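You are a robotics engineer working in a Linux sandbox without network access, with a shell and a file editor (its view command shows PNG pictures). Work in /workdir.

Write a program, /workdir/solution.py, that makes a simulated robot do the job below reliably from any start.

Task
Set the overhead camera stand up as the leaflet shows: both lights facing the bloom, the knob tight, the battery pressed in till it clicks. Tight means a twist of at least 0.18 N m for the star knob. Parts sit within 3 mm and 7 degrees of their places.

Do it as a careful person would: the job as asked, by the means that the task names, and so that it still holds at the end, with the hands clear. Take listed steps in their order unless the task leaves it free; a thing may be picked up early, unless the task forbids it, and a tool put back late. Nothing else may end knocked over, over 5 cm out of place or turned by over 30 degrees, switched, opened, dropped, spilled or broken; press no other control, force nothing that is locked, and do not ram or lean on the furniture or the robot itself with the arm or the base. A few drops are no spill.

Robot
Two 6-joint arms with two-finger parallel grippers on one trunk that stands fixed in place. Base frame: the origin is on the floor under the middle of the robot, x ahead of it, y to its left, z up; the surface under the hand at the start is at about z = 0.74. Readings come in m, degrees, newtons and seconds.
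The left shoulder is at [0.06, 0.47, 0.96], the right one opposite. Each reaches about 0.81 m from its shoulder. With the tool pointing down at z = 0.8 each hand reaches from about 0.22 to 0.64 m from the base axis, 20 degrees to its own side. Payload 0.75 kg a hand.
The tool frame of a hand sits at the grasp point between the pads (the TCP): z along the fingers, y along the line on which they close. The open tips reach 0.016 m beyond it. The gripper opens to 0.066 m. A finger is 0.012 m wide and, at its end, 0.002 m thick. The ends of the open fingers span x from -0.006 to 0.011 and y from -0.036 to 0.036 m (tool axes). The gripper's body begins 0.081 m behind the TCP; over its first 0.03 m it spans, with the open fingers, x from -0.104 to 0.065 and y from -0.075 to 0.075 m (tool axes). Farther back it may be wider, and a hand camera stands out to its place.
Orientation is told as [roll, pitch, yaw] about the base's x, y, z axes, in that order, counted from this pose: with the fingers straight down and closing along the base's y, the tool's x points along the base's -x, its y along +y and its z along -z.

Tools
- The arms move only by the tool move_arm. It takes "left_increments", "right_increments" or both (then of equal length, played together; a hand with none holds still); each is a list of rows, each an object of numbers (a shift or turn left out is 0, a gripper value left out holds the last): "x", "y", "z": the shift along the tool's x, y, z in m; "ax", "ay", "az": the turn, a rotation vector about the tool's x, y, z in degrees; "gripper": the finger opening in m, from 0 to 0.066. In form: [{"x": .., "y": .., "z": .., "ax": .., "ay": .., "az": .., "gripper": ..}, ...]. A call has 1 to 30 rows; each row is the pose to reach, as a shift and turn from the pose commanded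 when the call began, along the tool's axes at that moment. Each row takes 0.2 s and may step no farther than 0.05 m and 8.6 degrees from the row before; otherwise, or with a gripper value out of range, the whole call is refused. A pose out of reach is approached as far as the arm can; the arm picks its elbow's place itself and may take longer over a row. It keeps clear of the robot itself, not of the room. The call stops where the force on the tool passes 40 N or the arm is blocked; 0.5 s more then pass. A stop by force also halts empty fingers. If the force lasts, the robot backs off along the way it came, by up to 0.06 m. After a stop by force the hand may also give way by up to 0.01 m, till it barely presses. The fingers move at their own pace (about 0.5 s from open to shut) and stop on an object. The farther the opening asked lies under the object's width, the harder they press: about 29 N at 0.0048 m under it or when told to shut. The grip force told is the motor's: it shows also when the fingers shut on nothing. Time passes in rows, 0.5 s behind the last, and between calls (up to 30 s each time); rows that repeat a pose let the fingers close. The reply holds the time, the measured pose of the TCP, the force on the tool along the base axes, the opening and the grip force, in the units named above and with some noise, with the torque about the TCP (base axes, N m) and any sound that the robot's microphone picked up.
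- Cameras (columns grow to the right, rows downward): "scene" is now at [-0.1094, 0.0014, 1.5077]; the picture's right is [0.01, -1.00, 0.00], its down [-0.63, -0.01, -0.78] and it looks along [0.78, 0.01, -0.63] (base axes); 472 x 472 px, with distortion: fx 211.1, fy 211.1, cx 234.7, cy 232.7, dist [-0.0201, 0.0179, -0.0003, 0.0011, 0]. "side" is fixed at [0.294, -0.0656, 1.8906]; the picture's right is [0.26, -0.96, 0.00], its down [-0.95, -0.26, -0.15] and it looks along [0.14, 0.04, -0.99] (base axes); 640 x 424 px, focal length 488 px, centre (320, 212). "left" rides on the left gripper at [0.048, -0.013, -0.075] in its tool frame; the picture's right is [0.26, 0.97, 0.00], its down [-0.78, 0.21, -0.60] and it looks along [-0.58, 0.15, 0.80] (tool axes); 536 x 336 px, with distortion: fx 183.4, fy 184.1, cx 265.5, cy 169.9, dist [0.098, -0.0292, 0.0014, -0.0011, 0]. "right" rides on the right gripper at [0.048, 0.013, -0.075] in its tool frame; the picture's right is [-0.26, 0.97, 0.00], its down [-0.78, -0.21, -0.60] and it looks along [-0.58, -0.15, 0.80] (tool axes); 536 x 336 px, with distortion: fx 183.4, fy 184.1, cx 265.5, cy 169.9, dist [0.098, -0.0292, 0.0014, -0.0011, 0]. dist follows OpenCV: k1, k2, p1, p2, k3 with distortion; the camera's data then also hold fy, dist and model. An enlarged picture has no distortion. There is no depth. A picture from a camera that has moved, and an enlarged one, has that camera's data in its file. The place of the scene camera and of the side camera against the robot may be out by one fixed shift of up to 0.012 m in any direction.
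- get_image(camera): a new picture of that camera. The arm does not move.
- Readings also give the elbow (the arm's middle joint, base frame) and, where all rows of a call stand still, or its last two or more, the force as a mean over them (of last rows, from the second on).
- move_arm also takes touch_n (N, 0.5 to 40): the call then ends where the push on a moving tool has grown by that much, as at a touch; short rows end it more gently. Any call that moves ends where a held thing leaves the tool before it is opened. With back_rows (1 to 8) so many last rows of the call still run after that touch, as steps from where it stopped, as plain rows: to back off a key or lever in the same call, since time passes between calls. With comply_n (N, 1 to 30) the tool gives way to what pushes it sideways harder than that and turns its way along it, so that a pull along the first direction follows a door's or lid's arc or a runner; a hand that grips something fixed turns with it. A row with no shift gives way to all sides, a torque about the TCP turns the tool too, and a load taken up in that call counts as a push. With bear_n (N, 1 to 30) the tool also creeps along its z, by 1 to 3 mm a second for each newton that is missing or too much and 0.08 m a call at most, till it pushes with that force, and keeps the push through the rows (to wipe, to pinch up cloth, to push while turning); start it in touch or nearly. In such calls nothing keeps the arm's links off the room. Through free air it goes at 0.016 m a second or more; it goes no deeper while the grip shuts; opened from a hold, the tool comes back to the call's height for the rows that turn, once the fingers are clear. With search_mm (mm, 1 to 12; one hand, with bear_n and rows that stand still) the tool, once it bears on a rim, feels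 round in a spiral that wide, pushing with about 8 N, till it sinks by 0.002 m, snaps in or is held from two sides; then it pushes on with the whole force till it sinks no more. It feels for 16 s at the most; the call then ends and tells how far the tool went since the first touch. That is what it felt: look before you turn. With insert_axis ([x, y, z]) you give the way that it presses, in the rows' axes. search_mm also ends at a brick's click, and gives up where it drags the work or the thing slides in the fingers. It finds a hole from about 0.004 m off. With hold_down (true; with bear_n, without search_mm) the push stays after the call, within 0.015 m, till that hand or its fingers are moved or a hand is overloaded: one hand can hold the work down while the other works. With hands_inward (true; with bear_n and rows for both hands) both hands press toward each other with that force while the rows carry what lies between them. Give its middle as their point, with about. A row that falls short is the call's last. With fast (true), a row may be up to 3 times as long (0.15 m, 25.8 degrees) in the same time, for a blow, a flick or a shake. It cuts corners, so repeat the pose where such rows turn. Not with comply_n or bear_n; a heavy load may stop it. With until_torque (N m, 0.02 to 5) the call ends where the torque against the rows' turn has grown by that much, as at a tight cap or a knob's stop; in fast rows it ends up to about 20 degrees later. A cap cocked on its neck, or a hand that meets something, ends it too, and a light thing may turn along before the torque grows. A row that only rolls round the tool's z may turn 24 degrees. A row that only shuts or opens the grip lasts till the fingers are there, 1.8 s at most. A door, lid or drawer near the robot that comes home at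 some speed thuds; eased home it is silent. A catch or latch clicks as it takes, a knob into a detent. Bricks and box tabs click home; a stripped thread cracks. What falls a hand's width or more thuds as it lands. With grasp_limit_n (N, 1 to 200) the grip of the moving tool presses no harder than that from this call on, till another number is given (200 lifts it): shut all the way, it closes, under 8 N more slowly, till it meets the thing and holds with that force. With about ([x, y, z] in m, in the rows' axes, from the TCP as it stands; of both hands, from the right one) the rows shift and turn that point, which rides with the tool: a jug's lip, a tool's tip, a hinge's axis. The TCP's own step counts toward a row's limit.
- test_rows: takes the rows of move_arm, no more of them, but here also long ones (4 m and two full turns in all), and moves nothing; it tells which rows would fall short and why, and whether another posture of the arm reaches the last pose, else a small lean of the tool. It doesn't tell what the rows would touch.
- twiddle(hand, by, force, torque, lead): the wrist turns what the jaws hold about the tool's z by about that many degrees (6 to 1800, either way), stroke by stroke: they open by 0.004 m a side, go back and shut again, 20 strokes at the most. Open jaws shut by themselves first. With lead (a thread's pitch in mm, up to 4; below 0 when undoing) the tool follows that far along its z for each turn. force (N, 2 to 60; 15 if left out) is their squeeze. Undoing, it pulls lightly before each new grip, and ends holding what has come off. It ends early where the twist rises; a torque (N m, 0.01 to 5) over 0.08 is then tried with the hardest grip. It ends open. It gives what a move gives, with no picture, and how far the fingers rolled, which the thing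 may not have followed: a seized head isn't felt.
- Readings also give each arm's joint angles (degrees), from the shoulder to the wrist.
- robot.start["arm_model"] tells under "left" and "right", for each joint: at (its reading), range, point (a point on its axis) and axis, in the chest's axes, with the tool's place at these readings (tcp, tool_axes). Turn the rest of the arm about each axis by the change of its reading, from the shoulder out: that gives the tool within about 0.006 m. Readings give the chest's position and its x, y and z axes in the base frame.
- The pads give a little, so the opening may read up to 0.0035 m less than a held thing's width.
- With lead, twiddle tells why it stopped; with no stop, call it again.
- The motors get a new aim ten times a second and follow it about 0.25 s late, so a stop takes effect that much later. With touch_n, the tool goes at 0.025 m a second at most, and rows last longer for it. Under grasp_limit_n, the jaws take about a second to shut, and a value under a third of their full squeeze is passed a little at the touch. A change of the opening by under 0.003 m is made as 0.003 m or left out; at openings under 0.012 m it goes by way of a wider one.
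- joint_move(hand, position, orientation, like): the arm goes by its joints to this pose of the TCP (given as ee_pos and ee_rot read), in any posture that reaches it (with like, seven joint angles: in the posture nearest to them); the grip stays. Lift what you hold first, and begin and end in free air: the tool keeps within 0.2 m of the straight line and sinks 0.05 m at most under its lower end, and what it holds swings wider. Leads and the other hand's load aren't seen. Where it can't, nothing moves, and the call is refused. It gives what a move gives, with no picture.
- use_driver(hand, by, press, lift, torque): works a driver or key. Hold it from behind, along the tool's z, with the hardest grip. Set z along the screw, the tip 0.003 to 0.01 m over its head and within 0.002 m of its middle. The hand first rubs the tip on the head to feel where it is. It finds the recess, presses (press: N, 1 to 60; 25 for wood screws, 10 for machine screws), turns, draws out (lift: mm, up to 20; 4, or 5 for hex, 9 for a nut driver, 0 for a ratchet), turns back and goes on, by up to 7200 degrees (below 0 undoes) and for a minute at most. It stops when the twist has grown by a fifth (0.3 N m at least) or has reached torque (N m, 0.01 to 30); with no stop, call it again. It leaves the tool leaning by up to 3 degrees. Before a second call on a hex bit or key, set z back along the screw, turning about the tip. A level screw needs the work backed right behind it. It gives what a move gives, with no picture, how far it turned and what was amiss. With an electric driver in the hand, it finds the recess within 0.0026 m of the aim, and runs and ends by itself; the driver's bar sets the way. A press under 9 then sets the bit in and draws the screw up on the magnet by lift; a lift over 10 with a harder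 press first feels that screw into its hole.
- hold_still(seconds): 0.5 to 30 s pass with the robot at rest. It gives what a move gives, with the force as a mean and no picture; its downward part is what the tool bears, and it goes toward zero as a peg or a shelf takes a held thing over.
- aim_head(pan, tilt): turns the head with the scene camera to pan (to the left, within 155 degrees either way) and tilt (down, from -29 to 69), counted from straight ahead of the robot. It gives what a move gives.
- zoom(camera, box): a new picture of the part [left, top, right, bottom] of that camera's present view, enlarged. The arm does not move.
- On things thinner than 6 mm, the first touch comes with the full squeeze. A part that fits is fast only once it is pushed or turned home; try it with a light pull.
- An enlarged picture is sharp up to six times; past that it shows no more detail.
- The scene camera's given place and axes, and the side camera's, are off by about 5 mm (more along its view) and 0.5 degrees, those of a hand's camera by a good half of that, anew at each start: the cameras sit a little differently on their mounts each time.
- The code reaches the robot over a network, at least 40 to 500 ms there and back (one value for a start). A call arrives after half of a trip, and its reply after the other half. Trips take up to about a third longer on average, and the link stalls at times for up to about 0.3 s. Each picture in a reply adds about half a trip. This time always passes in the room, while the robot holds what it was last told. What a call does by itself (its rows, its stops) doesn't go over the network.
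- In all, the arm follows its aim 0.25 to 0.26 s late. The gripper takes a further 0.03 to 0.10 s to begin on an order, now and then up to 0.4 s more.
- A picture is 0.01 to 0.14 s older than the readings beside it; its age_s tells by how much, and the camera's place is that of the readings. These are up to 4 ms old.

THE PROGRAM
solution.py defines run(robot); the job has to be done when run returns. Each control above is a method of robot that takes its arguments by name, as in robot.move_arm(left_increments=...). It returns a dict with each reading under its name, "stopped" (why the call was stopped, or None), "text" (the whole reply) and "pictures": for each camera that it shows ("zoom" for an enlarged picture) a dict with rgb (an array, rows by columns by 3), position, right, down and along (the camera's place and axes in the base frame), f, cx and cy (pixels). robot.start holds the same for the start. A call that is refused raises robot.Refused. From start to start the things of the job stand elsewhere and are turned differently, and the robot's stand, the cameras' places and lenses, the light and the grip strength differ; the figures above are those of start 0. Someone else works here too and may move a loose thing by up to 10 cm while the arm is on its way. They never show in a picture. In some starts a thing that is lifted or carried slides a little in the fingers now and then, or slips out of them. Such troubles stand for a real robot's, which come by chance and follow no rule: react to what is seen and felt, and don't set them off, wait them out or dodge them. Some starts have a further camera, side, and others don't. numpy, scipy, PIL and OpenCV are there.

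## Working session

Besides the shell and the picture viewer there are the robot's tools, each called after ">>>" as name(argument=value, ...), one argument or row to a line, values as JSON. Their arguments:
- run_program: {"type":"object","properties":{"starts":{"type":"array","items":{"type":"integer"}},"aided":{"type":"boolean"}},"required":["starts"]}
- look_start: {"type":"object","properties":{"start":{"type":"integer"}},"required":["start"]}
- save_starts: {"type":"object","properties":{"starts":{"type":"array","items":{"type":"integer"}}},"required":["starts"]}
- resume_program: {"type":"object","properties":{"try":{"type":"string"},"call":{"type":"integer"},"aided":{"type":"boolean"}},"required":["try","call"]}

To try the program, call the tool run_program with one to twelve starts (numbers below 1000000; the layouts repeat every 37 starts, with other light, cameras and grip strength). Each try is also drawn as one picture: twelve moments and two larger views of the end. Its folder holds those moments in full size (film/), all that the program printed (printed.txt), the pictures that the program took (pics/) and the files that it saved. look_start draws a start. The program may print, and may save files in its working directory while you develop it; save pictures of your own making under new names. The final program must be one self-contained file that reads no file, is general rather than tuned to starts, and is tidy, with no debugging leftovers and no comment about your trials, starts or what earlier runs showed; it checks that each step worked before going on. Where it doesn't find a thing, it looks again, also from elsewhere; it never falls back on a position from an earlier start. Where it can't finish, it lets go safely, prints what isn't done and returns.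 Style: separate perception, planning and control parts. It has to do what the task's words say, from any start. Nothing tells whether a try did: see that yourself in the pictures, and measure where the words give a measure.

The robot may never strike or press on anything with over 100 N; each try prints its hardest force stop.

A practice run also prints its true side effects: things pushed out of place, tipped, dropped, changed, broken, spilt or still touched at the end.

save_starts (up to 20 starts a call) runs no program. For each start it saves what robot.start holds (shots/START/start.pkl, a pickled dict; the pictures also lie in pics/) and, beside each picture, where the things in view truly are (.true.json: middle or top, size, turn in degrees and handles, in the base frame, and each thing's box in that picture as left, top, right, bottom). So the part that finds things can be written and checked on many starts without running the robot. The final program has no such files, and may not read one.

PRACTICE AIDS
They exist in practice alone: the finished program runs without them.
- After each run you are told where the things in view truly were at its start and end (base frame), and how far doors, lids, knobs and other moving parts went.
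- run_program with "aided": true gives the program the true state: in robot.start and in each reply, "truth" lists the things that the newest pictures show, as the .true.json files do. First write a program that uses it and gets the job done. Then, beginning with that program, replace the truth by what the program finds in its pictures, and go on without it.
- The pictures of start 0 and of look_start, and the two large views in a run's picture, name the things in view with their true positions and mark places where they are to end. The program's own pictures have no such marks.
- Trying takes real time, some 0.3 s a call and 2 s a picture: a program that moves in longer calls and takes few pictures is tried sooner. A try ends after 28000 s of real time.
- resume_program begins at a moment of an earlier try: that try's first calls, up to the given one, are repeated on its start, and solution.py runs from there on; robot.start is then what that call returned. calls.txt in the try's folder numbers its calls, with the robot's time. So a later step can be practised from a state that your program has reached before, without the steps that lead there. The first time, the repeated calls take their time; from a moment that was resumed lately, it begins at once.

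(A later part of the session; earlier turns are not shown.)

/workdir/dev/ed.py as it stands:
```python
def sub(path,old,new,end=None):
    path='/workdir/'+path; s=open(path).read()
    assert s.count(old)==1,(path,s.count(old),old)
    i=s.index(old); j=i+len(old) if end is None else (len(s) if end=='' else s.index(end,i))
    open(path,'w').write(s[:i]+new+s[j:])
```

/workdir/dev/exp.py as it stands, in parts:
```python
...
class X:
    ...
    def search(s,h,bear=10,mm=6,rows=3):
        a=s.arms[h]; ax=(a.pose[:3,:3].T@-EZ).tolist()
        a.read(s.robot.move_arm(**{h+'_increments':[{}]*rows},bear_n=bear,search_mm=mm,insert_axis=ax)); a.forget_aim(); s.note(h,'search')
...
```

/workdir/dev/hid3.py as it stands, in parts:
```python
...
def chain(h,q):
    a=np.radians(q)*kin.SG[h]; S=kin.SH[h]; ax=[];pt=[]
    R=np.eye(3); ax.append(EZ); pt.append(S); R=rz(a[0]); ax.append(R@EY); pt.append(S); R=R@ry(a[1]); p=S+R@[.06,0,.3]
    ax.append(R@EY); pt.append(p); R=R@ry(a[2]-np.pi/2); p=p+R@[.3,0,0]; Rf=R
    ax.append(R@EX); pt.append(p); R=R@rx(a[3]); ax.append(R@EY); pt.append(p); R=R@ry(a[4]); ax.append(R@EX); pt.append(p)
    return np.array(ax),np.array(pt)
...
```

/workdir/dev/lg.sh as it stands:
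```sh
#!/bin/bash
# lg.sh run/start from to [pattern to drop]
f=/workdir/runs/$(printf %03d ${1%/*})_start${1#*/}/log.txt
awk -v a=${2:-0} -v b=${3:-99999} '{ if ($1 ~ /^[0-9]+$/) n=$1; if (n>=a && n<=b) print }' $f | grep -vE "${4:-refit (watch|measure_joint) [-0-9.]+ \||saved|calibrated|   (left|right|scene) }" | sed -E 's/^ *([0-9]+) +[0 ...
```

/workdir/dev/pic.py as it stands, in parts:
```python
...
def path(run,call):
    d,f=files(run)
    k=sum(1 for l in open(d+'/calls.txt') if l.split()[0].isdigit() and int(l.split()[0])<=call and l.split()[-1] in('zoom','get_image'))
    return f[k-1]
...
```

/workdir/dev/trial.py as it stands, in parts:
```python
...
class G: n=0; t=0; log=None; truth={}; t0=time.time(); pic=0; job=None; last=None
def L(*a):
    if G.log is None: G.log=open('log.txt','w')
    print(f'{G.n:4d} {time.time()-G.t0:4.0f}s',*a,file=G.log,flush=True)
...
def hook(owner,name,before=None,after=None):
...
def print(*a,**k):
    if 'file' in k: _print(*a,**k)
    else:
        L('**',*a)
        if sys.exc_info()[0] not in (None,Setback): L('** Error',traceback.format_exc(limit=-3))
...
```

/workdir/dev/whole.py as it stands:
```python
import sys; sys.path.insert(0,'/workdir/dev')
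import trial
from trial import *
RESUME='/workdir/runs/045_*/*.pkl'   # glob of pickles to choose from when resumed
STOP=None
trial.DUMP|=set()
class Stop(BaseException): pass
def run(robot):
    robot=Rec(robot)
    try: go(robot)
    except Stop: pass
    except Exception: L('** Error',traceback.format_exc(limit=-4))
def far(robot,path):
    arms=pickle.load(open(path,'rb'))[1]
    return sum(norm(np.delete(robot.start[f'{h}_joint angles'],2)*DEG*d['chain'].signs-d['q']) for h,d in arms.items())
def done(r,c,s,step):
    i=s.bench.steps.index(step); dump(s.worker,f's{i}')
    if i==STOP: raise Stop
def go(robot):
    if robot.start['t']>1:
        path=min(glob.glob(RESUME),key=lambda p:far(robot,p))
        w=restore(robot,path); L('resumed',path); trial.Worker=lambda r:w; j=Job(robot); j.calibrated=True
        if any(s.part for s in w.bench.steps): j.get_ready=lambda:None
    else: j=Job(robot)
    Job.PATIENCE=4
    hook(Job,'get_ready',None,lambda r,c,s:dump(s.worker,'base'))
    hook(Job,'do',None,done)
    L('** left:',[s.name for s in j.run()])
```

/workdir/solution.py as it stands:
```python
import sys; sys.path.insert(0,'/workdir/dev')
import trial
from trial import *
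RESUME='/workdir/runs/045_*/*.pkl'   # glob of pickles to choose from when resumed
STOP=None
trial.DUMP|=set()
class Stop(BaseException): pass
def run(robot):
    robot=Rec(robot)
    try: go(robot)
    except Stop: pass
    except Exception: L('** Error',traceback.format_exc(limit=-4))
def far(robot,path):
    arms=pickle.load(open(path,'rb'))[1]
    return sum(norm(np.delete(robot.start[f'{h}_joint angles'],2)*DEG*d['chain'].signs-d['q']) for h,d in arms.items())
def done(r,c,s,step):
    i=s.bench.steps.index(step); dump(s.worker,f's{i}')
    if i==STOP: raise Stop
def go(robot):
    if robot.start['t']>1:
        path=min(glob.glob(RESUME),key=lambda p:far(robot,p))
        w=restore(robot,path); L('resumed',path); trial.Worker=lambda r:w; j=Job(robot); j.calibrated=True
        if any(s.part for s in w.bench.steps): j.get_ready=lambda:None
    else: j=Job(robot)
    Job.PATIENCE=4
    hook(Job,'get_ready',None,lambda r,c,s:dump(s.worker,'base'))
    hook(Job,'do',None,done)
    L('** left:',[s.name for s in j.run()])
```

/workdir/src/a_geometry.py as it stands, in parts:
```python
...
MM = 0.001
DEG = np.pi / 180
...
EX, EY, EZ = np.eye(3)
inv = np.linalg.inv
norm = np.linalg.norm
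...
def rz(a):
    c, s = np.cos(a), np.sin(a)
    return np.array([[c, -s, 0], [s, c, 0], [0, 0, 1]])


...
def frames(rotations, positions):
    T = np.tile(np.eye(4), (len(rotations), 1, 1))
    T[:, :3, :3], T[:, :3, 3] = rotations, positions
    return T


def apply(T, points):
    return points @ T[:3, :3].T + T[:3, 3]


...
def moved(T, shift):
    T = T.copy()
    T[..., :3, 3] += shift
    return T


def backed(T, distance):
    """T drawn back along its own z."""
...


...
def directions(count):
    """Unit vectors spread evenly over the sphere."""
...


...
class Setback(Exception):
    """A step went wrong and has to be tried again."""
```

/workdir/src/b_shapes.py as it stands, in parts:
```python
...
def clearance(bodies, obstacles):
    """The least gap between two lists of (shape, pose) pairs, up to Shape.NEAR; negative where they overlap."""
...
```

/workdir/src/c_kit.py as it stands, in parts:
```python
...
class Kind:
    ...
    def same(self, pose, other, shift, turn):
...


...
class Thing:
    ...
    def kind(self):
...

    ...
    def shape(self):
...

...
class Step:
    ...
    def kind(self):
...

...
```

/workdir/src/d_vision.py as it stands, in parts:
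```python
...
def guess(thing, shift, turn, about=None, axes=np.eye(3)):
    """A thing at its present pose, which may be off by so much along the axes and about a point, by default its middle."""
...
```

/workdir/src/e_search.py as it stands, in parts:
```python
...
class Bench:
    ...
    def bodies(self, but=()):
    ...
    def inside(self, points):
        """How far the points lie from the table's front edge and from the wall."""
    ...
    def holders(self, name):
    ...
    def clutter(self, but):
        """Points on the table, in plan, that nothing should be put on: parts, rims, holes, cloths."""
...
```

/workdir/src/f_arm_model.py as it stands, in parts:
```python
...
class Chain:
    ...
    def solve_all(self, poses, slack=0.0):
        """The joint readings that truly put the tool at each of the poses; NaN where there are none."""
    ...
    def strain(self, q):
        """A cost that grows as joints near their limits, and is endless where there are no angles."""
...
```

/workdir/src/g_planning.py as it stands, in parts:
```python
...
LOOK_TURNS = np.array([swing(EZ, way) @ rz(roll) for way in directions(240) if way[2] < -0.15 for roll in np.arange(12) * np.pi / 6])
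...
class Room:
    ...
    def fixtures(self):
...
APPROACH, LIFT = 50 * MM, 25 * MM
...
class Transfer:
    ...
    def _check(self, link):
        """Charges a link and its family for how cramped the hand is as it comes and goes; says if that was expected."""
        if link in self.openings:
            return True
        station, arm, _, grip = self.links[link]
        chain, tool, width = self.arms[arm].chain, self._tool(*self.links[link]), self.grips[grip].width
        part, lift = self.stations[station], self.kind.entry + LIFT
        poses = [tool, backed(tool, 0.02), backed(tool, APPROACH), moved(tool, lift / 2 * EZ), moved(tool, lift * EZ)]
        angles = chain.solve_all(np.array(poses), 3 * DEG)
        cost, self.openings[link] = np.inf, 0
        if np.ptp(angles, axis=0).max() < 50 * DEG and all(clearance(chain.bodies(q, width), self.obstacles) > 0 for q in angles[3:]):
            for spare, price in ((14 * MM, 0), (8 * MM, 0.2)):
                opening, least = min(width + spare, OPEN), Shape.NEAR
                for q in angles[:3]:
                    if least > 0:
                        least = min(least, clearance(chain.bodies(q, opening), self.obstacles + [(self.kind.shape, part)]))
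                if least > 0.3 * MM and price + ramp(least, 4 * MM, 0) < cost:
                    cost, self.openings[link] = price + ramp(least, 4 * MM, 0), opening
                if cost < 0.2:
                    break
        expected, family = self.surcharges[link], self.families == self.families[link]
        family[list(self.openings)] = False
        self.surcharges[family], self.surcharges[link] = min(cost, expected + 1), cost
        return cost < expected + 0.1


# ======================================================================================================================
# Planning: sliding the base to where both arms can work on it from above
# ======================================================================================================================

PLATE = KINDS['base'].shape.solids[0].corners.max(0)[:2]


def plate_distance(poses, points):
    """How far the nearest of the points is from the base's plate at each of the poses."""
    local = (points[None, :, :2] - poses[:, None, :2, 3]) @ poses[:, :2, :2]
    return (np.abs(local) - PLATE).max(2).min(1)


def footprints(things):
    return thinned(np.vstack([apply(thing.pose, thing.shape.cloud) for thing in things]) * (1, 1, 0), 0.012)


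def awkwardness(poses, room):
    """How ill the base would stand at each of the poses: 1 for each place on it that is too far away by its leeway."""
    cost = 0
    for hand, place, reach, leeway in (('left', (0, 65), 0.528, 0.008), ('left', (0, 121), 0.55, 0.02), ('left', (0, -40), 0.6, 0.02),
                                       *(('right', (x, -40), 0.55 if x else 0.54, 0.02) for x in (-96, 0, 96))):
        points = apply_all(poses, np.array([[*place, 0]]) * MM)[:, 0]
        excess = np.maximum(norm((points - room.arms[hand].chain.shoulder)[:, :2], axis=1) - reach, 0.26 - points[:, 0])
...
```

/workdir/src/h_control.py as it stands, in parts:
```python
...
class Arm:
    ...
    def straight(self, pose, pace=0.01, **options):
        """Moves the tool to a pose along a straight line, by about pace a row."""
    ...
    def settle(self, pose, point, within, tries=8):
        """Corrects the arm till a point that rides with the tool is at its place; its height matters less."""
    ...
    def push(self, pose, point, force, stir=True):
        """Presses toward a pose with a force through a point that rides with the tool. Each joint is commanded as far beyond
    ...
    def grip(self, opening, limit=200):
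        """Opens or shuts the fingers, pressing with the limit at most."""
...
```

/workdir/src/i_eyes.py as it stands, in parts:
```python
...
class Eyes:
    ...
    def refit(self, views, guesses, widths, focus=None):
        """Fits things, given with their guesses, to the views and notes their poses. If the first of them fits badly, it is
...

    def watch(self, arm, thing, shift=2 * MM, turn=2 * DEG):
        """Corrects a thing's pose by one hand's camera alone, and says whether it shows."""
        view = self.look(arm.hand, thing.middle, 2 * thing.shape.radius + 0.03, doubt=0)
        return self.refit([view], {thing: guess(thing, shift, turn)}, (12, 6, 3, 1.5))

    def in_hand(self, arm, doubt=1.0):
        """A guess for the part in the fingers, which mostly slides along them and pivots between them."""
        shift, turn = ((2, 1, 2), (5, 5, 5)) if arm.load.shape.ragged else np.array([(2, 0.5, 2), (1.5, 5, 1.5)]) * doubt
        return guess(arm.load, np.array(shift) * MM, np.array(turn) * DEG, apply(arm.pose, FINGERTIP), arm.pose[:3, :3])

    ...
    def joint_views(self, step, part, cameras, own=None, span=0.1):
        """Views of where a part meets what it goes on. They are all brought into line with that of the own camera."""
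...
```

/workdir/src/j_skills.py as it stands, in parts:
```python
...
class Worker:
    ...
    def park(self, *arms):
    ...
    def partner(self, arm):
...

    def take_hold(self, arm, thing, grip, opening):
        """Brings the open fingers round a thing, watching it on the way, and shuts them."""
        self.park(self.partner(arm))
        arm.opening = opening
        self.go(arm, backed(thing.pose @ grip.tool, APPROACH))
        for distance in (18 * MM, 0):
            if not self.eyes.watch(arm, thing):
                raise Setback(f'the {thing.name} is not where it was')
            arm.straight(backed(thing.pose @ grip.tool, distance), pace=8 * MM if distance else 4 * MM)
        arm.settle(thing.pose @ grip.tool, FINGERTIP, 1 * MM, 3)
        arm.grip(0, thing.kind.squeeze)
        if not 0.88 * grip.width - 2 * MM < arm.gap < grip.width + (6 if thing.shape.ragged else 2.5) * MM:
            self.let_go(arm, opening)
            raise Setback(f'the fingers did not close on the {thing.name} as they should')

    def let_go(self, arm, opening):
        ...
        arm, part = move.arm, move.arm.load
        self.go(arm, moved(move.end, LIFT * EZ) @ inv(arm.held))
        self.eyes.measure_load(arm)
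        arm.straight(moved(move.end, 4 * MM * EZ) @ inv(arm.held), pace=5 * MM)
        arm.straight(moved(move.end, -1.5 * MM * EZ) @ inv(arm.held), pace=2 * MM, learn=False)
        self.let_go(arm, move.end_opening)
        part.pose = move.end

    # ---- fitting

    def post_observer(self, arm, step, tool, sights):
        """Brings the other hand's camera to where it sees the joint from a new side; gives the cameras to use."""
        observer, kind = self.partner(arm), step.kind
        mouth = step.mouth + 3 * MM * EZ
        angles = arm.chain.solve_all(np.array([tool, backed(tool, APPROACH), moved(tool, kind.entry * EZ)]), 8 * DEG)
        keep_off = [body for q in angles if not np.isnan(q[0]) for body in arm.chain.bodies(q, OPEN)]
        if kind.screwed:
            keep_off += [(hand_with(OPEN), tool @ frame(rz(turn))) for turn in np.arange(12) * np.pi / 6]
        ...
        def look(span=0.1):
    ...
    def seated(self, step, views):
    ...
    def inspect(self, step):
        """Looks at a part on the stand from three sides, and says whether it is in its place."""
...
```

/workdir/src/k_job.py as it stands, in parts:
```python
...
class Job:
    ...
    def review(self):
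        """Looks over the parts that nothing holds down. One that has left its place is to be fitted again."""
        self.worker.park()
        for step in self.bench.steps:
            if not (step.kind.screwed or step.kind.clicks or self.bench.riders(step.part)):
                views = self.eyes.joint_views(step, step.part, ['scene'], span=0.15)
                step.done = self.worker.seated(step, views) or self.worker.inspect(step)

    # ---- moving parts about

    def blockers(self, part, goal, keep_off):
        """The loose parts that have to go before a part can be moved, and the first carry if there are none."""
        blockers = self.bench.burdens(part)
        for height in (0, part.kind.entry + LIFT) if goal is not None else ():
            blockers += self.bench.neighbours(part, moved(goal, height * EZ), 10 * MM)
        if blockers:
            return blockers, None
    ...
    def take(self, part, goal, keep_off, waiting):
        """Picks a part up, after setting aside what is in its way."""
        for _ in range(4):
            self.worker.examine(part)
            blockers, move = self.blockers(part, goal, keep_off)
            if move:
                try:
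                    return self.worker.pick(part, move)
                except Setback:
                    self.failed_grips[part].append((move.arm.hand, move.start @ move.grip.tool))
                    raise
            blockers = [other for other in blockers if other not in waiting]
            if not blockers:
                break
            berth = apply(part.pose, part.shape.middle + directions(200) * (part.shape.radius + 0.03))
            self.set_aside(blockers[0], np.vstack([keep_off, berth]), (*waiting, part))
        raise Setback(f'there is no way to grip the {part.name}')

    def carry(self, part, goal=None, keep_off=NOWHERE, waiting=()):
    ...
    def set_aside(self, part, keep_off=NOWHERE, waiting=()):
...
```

View /tmp/a.png

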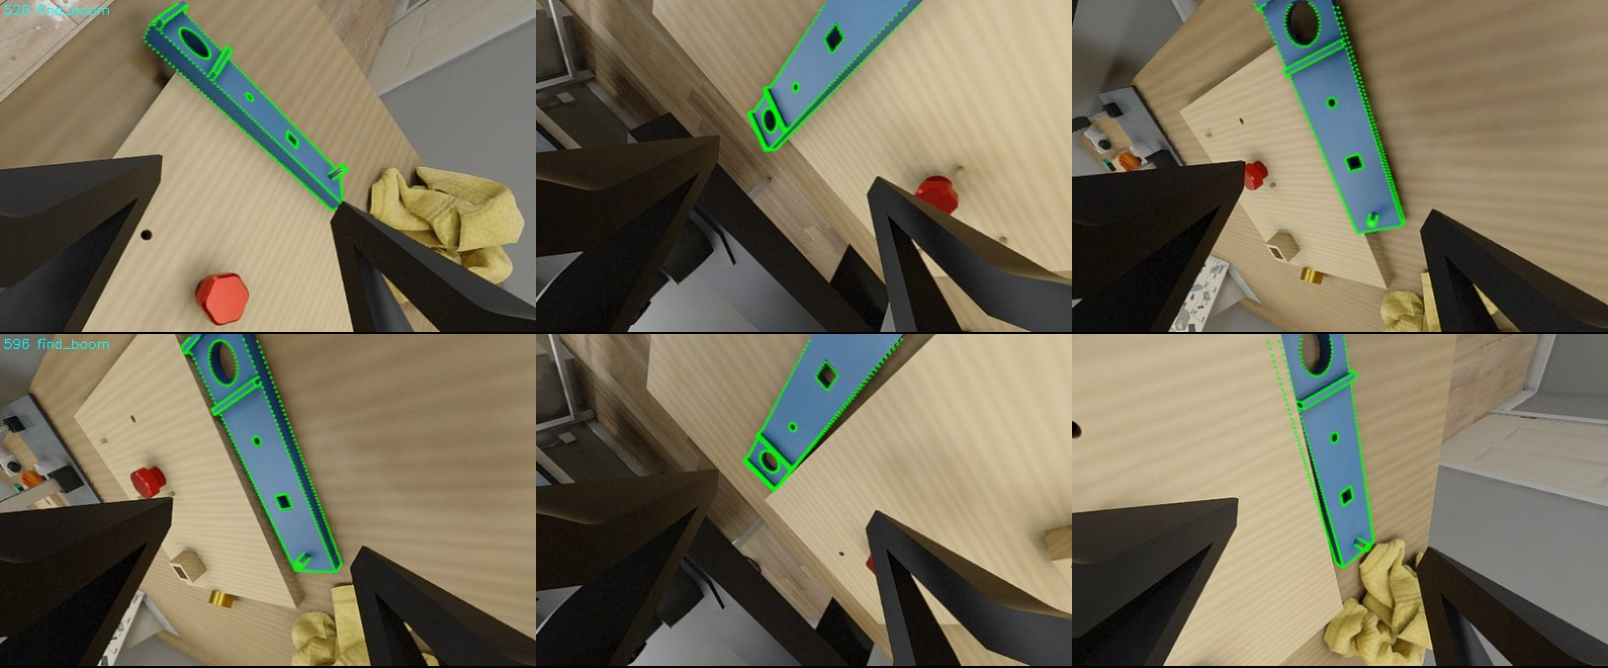

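```bash
cd /workdir; grep -h "refit watch" runs/04[3-5]_*/log.txt | grep -v FAIL | python3 -c "
import sys,re,numpy as np,collections
d=collections.defaultdict(list)
for l in sys.stdin:
    m=re.search(r'\| (\w+) s[\d.]+ n\d+ d\[([^\]]*)\]',l); v=np.array(re.findall(r'-?\d+\.\d*',m.group(2)),float); d[m.group(1)].append((np.linalg.norm(v[:3]),np.linalg.norm(v[3:])))
for k,v in d.items(): v=np.array(v); print(k,len(v),np.sort(v[:,0])[-3:].round(1),np.sort(v[:,1])[-3:].round(1))
"; grep -h "stalk turned" runs/04[3-5]_*/log.txt | awk '{print $NF}' | sort -n | tail -12 | tr '\n' ' '
cat > /tmp/e1.py <<'EOF'
import sys; sys.path.insert(0,'/workdir/dev')
from ed import sub
sub('/workdir/src/i_eyes.py','''    def watch(self, arm, thing, shift=2 * MM, turn=2 * DEG):''','''    def watch(self, arm, thing):
        """Corrects a thing's pose by one hand's camera alone, and says whether it still shows about where it was."""
        view, before = self.look(arm.hand, thing.middle, 2 * thing.shape.radius + 0.03, doubt=0), thing.pose
        shown = self.refit([view], {thing: guess(thing, 2 * MM, 2 * DEG)}, (12, 6, 3, 1.5))
        return shown and thing.kind.same(before, thing.pose, 8 * MM, (30 if thing.shape.ragged else 8) * DEG)

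''','    def in_hand(')
sub('/workdir/src/k_job.py','''                views = self.eyes.joint_views(step, step.part, ['scene'], span=0.15)''','''                last_known = step.part.pose
                if not self.worker.seated(step, self.eyes.joint_views(step, step.part, ['scene'], span=0.15)):
                    step.part.pose = last_known
                    step.done = self.worker.inspect(step)

''','    # ---- moving parts about')
sub('/workdir/src/k_job.py','''            blockers = [other for other in blockers if other not in waiting]''','''            blockers = [other for other in blockers if other not in waiting]
            if blockers:
                berth = apply(part.pose, part.shape.middle + directions(200) * (part.shape.radius + 0.03))
                self.set_aside(blockers[0], np.vstack([keep_off, berth]), (*waiting, part))
            else:
                self.worker.shove(part, *plan_shove(self.room, part))
''','''        raise Setback(f'there is no way to grip''')
sub('/workdir/src/k_job.py','''"""Picks a part up, after setting aside what is in its way."""''','''"""Picks a part up, after setting aside what is in its way or drawing the part itself into the open."""''')
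sub('/workdir/src/j_skills.py','''    def take_hold(self, arm, thing, grip, opening):''','''    def approach(self, arm, thing, tool, opening):
        """Brings the tool to a pose that is given in a thing's frame, watching the thing on the way."""
        self.park(self.partner(arm))
        arm.opening = opening
        self.go(arm, backed(thing.pose @ tool, APPROACH))
        for distance in (18 * MM, 0):
            if not self.eyes.watch(arm, thing):
                raise Setback(f'the {thing.name} is not where it was')
            arm.straight(backed(thing.pose @ tool, distance), pace=8 * MM if distance else 4 * MM)

    def take_hold(self, arm, thing, grip, opening):
        self.approach(arm, thing, grip.tool, opening)
''','''        arm.settle(thing.pose @ grip.tool, FINGERTIP, 1 * MM, 3)''')
sub('/workdir/src/j_skills.py','''    # ---- fitting
''','''    def shove(self, part, arm, tool, shift):
        """Lays the shut fingertips on a part and draws it along."""
        self.approach(arm, part, inv(part.pose) @ tool, 0)
        tool = moved(arm.pose, -3 * MM * EZ)
        for share in (0, 0.5, 1):
            arm.push(moved(tool, share * shift), FINGERTIP, -3 * EZ, stir=False)
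        part.pose = moved(part.pose, shift)
        self.let_go(arm, 0)

    # ---- fitting
''')
sub('/workdir/src/g_planning.py','''        return cost < expected + 0.1
''','''        return cost < expected + 0.1


def plan_shove(room, part):
    """For a part that is too hemmed in to be gripped: an arm, the tool's pose just over it, and a shift into the open."""
    bench, skin = room.bench, apply(part.pose, part.shape.skin)
    taken = cKDTree(bench.clutter([part]))

    def merit(shift):
        gaps = [np.minimum(taken.query((skin + share * shift)[:, :2])[0], 0.03).mean() for share in (0.5, 1)]
        reach = min(norm((part.middle + shift - arm.chain.shoulder)[:2]) for arm in room.arms.values())
        return sum(gaps) - 0.1 * abs(reach - 0.42) + min(bench.inside(part.middle + shift) - 0.05, 0)

    shift = max((0.028 * rz(turn)[:, 0] for turn in np.arange(24) * np.pi / 12), key=merit)
    spot = skin[(norm((skin - part.middle)[:, :2], axis=1) - 0.5 * skin[:, 2]).argmin()] + 3 * MM * EZ
    tools = frames(LOOK_TURNS, spot - LOOK_TURNS @ FINGERTIP)
    obstacles, choices = room.fixtures() + bench.bodies([part]), []
    for arm in room.arms.values():
        angles = np.stack([arm.chain.solve_all(poses) for poses in (backed(tools, APPROACH), tools, moved(tools, shift))], 1)
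        costs = arm.chain.strain(angles[:, 1]) + 3 * (1 + tools[:, 2, 2])
        choices += [(costs[i], arm, tools[i], angles[i]) for i in np.flatnonzero(np.ptp(angles, axis=1).max(1) < 40 * DEG)]
    for _, arm, tool, angles in sorted(choices, key=lambda choice: choice[0]):
        if all(clearance(arm.chain.bodies(q, 0), obstacles) > 4 * MM for q in angles):
            return arm, tool, shift
    raise Setback(f'neither hand can get at the {part.name}')
''')
EOF
python3 /tmp/e1.py; sed -n 78,92p src/a_geometry.py
cat >> dev/trial.py <<'EOF'
hook(globals(),'plan_shove',None,lambda r,c,room,part:L('** shove',part.name,r[0].hand,f'tilt {np.arccos(-r[1][2,2])/DEG:.0f}',apply(inv(part.pose)@r[1],FINGERTIP)*1e3,r[2]*1e3,f'{G.dt:.1f}s'))
EOF
sed -i "s#^RESUME=.*#RESUME='/workdir/runs/045_start121/s4.pkl'#; s/^STOP=.*/STOP=5/" dev/whole.py; cp dev/whole.py solution.py; sed -n 536,553p runs/045_start121/calls.txt | cut -c1-120
```

```text
base 120 [2.1 2.2 2.5] [0.8 0.8 0.9]
plinth 54 [1.5 1.6 1.8] [0.2 0.3 0.3]
bloom 48 [3.2 3.3 3.8] [2.  2.2 2.2]
light 162 [2.4 3.3 3.3] [1.6 1.9 1.9]
microphone 48 [3.1 3.2 3.6] [2.3 2.4 2.7]
column 46 [2.  2.1 2.5] [2.8 3.  3.5]
boom 48 [ 1.1  1.5 29.7] [0.8 1.  7.3]
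knob 68 [3.5 3.6 3.8] [2.2 2.2 2.4]
counterweight 46 [2.3 2.4 2.4] [0.7 2.3 2.6]
camera 46 [0.9 1.1 1.3] [1.3 1.4 1.5]
battery 52 [1.6 2.1 2.2] [1.8 2.1 2.4]
9 12     return frame(rz(turn), np.array(millimetres) * MM)


def moved(T, shift):
    T = T.copy()
    T[..., :3, 3] += shift
    return T


def backed(T, distance):
    """T drawn back along its own z."""
    return moved(T, -distance * T[..., :3, 2])


def nudged(T, step):
536 1041.8 s joint_move
537 1042.9 s move_arm
538 1045.2 s move_arm
539 1049.0 s move_arm
540 1050.7 s move_arm
541 1051.9 s aim_head
542 1052.1 s get_image
543 1052.4 s zoom
544 1052.8 s zoom
545 1053.1 s zoom
546 1053.4 s zoom
547 1053.8 s zoom
548 1054.1 s zoom
549 1054.5 s zoom
550 1054.8 s zoom
551 1055.1 s zoom
552 1055.4 s zoom
553 1061.1 s move_armTraceback (most recent call last):
  File "/tmp/e1.py", line 3, in <module>
    sub('/workdir/src/i_eyes.py','''    def watch(self, arm, thing, shift=2 * MM, turn=2 * DEG):''','''    def watch(self, arm, thing):
    ~~~^^^^^^^^^^^^^^^^^^^^^^^^^^^^^^^^^^^^^^^^^^^^^^^^^^^^^^^^^^^^^^^^^^^^^^^^^^^^^^^^^^^^^^^^^^^^^^^^^^^^^^^^^^^^^^^^^^^^^^^^^^^^^^^^
            """Corrects a thing's pose by one hand's camera alone, and says whether it still shows about where it was."""
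            ^^^^^^^^^^^^^^^^^^^^^^^^^^^^^^^^^^^^^^^^^^^^^^^^^^^^^^^^^^^^^^^^^^^^^^^^^^^^^^^^^^^^^^^^^^^^^^^^^^^^^^^^^^^^^
    ...<3 lines>...
    
    
    ''','    def in_hand(')
    ^^^^^^^^^^^^^^^^^^^^^^^
  File "/workdir/dev/ed.py", line 2, in sub
    path='/workdir/'+path; s=open(path).read()
                             ~~~~^^^^^^
FileNotFoundError: [Errno 2] No such file or directory: '/workdir//workdir/src/i_eyes.py'
```

```bash
cd /workdir; sed -i "s#/workdir/src/#src/#g" /tmp/e1.py; python3 /tmp/e1.py; python3 - <<'EOF'
import sys; sys.path.insert(0,'/workdir/dev')
from ed import sub
sub('src/g_planning.py','''    taken = cKDTree(bench.clutter([part]))

    def merit''','''    if np.ptp(skin[:, 2]) > 0.035 or any(part.kind.gap(part.pose, place)[0] < 6 * MM for place in bench.holders(part.name)):
        raise Setback(f'there is no way to grip the {part.name}')
    taken = cKDTree(bench.clutter([part]))

    def merit''')
EOF
tail -3 dev/trial.py | cut -c1-100; head -6 solution.py
```

```text
    return w
hook(Arm,'thread',lambda *a:G.n,lambda r,c,s,p,m:L('   thread',G.n-c,f'miss {r*1e3:.1f} z {(apply(s.
hook(globals(),'plan_shove',None,lambda r,c,room,part:L('** shove',part.name,r[0].hand,f'tilt {np.ar
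import sys; sys.path.insert(0,'/workdir/dev')
import trial
from trial import *
RESUME='/workdir/runs/045_start121/s4.pkl'
STOP=5
trial.DUMP|=set()
```

>>> resume_program(
  try="045_start121",
  call=540,
  aided=true,
)

```text
start 121: the program ran to its end; ended at 1266 s after 125 calls; force stops 1, the hardest at 40 N; side effects: none; picture: runs/046_start121/film.png
truly, at the start (base frame, m): camera stand base middle [0.527, -0.025, 0.762], turned -17.0 degrees; turntable plinth middle [0.358, 0.274, 0.768], turned -87.0 degrees; sample bloom middle [0.354, 0.359, 0.769], turned -87.0 degrees; mini panel light middle [0.432, -0.241, 0.766], turned -68.0 degrees; mini panel light middle [0.559, -0.466, 0.748], turned 27.0 degrees; square column middle [0.536, 0.318, 0.845], turned -87.0 degrees; boom arm middle [0.383, 0.496, 0.762], turned -87.0 degrees; counterweight middle [0.611, 0.328, 0.759], turned -5.0 degrees; cube camera middle [0.297, -0.32, 0.758], turned -38.0 degrees; microphone middle [0.504, -0.473, 0.754], turned -82.0 degrees; star knob middle [0.412, 0.349, 0.771], turned 67.0 degrees; camera battery middle [0.356, -0.421, 0.765], turned 146.0 degrees; camera gear board middle [0.473, -0.311, 0.753], turned -85.0 degrees
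truly, at the end (base frame, m): camera stand base middle [0.367, -0.01, 0.762], turned -9.0 degrees; turntable plinth middle [0.36, -0.049, 0.76], turned -31.0 degrees; sample bloom middle [0.36, -0.049, 0.781], turned -19.0 degrees; mini panel light middle [0.266, -0.035, 0.799], turned -9.0 degrees; mini panel light middle [0.454, -0.065, 0.799], turned 172.0 degrees; square column middle [0.377, 0.053, 0.837], turned -9.0 degrees; boom arm middle [0.372, 0.024, 0.912], turned -9.0 degrees; counterweight middle [0.61, 0.328, 0.759], turned -6.0 degrees; cube camera middle [0.297, -0.32, 0.758], turned -38.0 degrees; microphone middle [0.47, -0.602, 0.751], turned -117.0 degrees; star knob middle [0.41, 0.35, 0.771], turned 66.0 degrees; camera battery middle [0.356, -0.421, 0.765], turned 146.0 degrees; camera gear board middle [0.473, -0.311, 0.753], turned -85.0 degrees; stand parts board middle [0.452, 0.355, 0.764], turned -88.0 degrees
```

```bash
cd /workdir; dev/lg.sh 46/121 0 9999 'saved|thread|rock' | head -50; sed -n 20,45p runs/046_start121/moves.txt | cut -c1-170
```

```text
519 resumed /workdir/runs/045_start121/s4.pkl
519 == step boom
520 ! right hand out of reach, approached as far as the arm can: row 4 (row 4: joint 5 at its end (1 is at the shoulder); short by 0.037 m and 5.0 degrees)
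523 ! left hand out of reach, approached as far as the arm can: row 4 (row 4: joint 5 at its end (1 is at the shoulder); short by 0.01 m and 1.0 degrees)
530 find boom 1.33 s0.93 moved [48.7 5.6 -10.8] 1.1s [err [2.6 -3.1 -0.1] tilt 0/0]
530 ** Setback: the boom is not where it was.
544 survey front 0.250 wall -0.74 base [367.7 -12.6] -9 [] boom1.4 1s 297MB
544 == step boom
550 find boom 1.34 s0.96 moved [-0.3 -1.9 -0.3] 1.3s [err [2.5 -3.0 -0.1] tilt 0/0]
550 plan boom NONE 91 0.4s
550 plan boom NONE 91 0.4s
550 ** blockers of boom []
550 ** shove boom left tilt 5 [-0.9 -0.2 15.] [-7.2 27.0 0.] 0.0s
552 refit watch 0.69 | boom s0.94 n112 d[0.3 -0.3 0.9 0.3 0.0 -0.1] [err [2.8 -3.3 0.7] tilt 0/0]
554 refit watch 0.43 | boom s0.94 n75 d[0.2 0.2 -0.1 0.2 0.1 0.1] [err [2.9 -3.2 0.6] tilt 1/0]
567 find boom 1.43 s0.95 moved [4.6 -6.1 -1.] 1.2s [err [3.2 -3.3 -0.4] tilt 0/0]
567 plan boom left cost 3.6 last True w48 tip [0.0 18.0 2.] tilts 0>0 open 62,62 to [373.7 23.8 900.4] st 2 chk 6 0.0s
569 refit watch 1.25 | boom s0.96 n175 d[0.1 -0.4 0.5 0.3 0.1 0.] [err [3.4 -3.6 0.8] tilt 0/0]
571 refit watch 1.23 | boom s0.95 n172 d[-0.1 0.2 0.1 -0.1 0.0 0.] [err [3.3 -3.4 0.9] tilt 0/0]
573 hold boom gap 47.4/48 [-0.2 -0.7 -0.2 -0.0 0.1 0.4]
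576 refit measure_load 1.16 | boom s0.88 n531 d[0.4 0.4 0.1 -0.2 -0.1 -0.4] [err [2.6 -3.2 0.5] tilt 1/0]
576 plan boom held left cost 3.1 last True w47 tip [0.1 17.5 1.9] tilts 1>0 open 0,61 to [373.7 23.8 900.4] st 2 chk 2 0.0s
586 refit measure_joint 0.79 | boom s0.92 n957 d[0.1 0.4 -0.2 0.1 0.1 -0.] | column s0.88 n514 d[0.6 0.2 0.1 0.1 0.4 -0.1] [err [1.1 -1.4 1.3] tilt 1/1]
586 joint boom [-2.3 -0.9 32.] [0.9 -0.3 -1.] entry 11 gap 47.4 [err [1.1 -1.4 1.3] tilt 1/1]
590 refit measure_joint 0.83 | boom s0.93 n637 d[0.0 0.1 -0.0 -0.0 -0.0 -0.] | column s0.91 n229 d[-0.0 0.1 -0.1 -0.0 -0.0 -0.] [err [1.3 -1.4 1.1] tilt 1/1]
590 joint boom [-2.2 0.8 15.6] [0.2 0.1 -0.1] entry 11 gap 47.4 [err [1.3 -1.4 1.1] tilt 1/1]
600 refit measure_joint 0.82 | boom s0.93 n629 d[-0.0 -0.2 -0.2 1.2 -0.1 -0.] | column s0.90 n227 d[-0.0 0.1 -0.5 -0.1 -0.0 -0.1] [err [1.1 -1.7 1.2] tilt 1/1]
600 joint boom [-3.4 -1.3 12.6] [1.0 -1.0 0.3] entry 11 gap 47.4 [err [1.1 -1.7 1.2] tilt 1/1]
606 refit measure_joint 0.82 | boom s0.93 n623 d[0.0 0.2 -0.1 0.0 -0.0 0.] | column s0.92 n247 d[0.1 0.3 0.6 0.1 0.0 -0.] [err [1.3 -2.1 0.7] tilt 2/2]
606 joint boom [1.0 2.4 15.] [-0.6 0.6 -0.1] entry 11 gap 47.4 [err [1.3 -2.1 0.7] tilt 2/2]
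618 refit measure_joint 0.83 | boom s0.93 n619 d[0.0 -0.2 -0.1 1.2 -0.1 0.] | column s0.89 n233 d[0.1 -0.1 -0.5 -0.1 -0.0 -0.] [err [1.8 -1.8 0.9] tilt 1/2]
618 joint boom [-1.6 -1.0 12.4] [1.1 -0.4 -0.2] entry 11 gap 47.4 [err [1.8 -1.8 0.9] tilt 1/2]
629 refit measure_joint 0.80 | boom s0.92 n1244 d[-0.2 -0.6 -2.8 0.5 0.1 0.] | column s0.84 n461 d[0.0 -0.1 0.5 0.0 -0.2 0.] [err [1.1 -2.6 -1.4] tilt 2/2]
629 joint boom [3.3 2.8 16.4] [-0.5 1.6 0.1] entry 11 gap 47.4 [err [1.1 -2.6 -1.4] tilt 2/2]
635 refit measure_joint 0.83 | boom s0.92 n725 d[-0.0 0.1 2.3 0.1 0.0 -0.] | column s0.62 n190 d[0.3 -0.0 -0.2 -0.2 -0.1 0.1] [err [1.3 -2.4 1.3] tilt 1/1]
635 joint boom [0.7 -0.7 0.9] [1.8 2.5 -0.6] entry 11 gap 47.4 [err [1.3 -2.4 1.3] tilt 1/1]
644 refit measure_joint 0.84 | boom s0.91 n760 d[1.2 -0.7 -2.2 4.7 0.2 -0.8] | column s0.69 n194 d[1.0 -0.5 -0.4 -0.0 0.3 0.] [err [0.9 -2.4 1.4] tilt 5/5]
644 joint boom [-0.3 0.1 1.8] [4.5 0.1 -0.9] entry 11 gap 0.0 [err [0.9 -2.4 1.4] tilt 5/5]
558 1115.4 move_arm left 5 {} [0.4272, 0.5285, 0.7678] [7.1, -5.0, 12.0] [-0.02, 0.14, 0.01] 0.0 19.6
559 1116.5 move_arm left 2 {} [0.4271, 0.5284, 0.7681] [-3.3, -0.3, -1.3] [0.0, -0.17, -0.05] 0.0 19.0
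560 1117.8 move_arm left 3 {} [0.4273, 0.5285, 0.7682] [-3.7, -0.4, -1.0] [0.05, -0.21, 0.01] 0.0 20.1
561 1120.4 move_arm left 9 {} [0.4268, 0.5234, 0.8125] [-1.1, 0.1, -5.3] [0.08, -0.22, -0.08] 0.0 19.3
562 1123.1 move_arm left 10 {} [0.4182, 0.444, 0.8849] [-0.4, 1.9, -4.2] [-0.19, -0.14, -0.12] 0.0659 0.0
564 1130.1 move_arm left 29 {} [0.4477, 0.6066, 0.8899] [-5.7, -3.4, 0.0] [0.13, -0.16, 0.01] 0.0659 0.0
566 1136.0 move_arm left 24 {} [0.3248, 0.6325, 0.8538] [3.5, 6.0, -4.3] [-0.08, 0.06, -0.1] 0.0659 0.1
568 1142.1 move_arm left 19 {} [0.4451, 0.53, 0.8076] [-5.8, -0.6, 2.2] [-0.08, 0.19, 0.0] 0.0621 0.0
570 1144.2 move_arm left 5 {} [0.445, 0.5283, 0.7763] [1.8, 1.0, 2.7] [0.0, 0.22, 0.01] 0.0621 0.0
572 1146.5 move_arm left 6 {} [0.4461, 0.528, 0.7583] [-5.8, -1.6, 2.3] [0.01, 0.18, -0.05] 0.0621 0.2
573 1148.0 move_arm left 3 {} [0.4463, 0.528, 0.7583] [-2.2, -1.3, 3.8] [0.02, 0.49, -0.07] 0.0474 28.2
574 1150.5 move_arm left 9 {} [0.4455, 0.5278, 0.7921] [-0.5, 0.4, -5.9] [0.06, -0.28, 0.03] 0.0474 28.4
577 1158.3 move_arm left 30 {} [0.3759, 0.0534, 1.0017] [-1.0, 1.0, -0.1] [0.12, 0.06, 0.0] 0.0474 27.8
578 1159.9 move_arm left 4 {} [0.3774, 0.052, 0.9501] [-7.3, 8.9, -3.1] [-0.09, 0.01, 0.01] 0.0474 27.8
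579 1167.2 move_arm right 30 {} [0.2217, 0.055, 1.0719] [1.3, -3.5, 0.7] [0.06, 0.0, 0.23] 0.0659 0.1
580 1169.3 move_arm right 7 {} [0.2459, 0.0664, 0.9253] [-0.5, 1.3, 2.0] [-0.05, -0.05, -0.26] 0.0659 0.0
587 1173.4 move_arm left 5 {} [0.3783, 0.053, 0.9322] [8.1, -12.4, -0.5] [0.27, 0.07, -0.02] 0.0474 27.8
591 1175.6 move_arm left 2 {} [0.3787, 0.0533, 0.9333] [-5.2, 6.7, -1.9] [0.04, -0.09, -0.01] 0.0474 28.0
592 1176.8 move_arm left 2 {} [0.3803, 0.0539, 0.9333] [-8.1, 10.5, -3.9] [-0.11, -0.18, 0.03] 0.0474 28.0
593 1178.3 move_arm left 4 {} [0.3791, 0.0525, 0.9329] [-1.9, 0.5, -1.4] [0.2, 0.13, -0.02] 0.0474 27.8
594 1179.8 move_arm left 4 {} [0.3809, 0.0516, 0.9325] [6.4, -7.8, 0.3] [0.17, 0.18, 0.03] 0.0474 27.6
595 1181.3 move_arm left 4 {} [0.38, 0.0524, 0.9326] [3.6, -5.4, 0.1] [0.17, 0.15, 0.01] 0.0474 27.4
596 1183.3 move_arm left 6 {} [0.3801, 0.0521, 0.9291] [-1.7, 1.4, 6.2] [0.25, 0.18, -0.02] 0.0474 28.0
597 1189.6 move_arm left 28 {} [0.3792, 0.0524, 0.9289] [-5.0, 5.3, 9.8] [0.07, -0.01, 0.0] 0.0474 27.6
601 1191.9 move_arm left 2 {} [0.3788, 0.0521, 0.9289] [5.7, -7.4, 2.4] [0.25, 0.08, 0.03] 0.0474 28.1
602 1193.0 move_arm left 2 {} [0.3786, 0.0522, 0.9326] [1.6, -1.9, -4.9] [-0.07, -0.03, 0.03] 0.0474 28.2
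```

```bash
cd /workdir; sed -i "s#^RESUME=.*#RESUME='/workdir/runs/047_*/*.pkl'#; s/^STOP=.*/STOP=None/" dev/whole.py; cp dev/whole.py solution.py; df -h /workdir | tail -1; du -sh runs
```

```text
/dev/vda        252G   18G   64G  22% /
16G	runs
```

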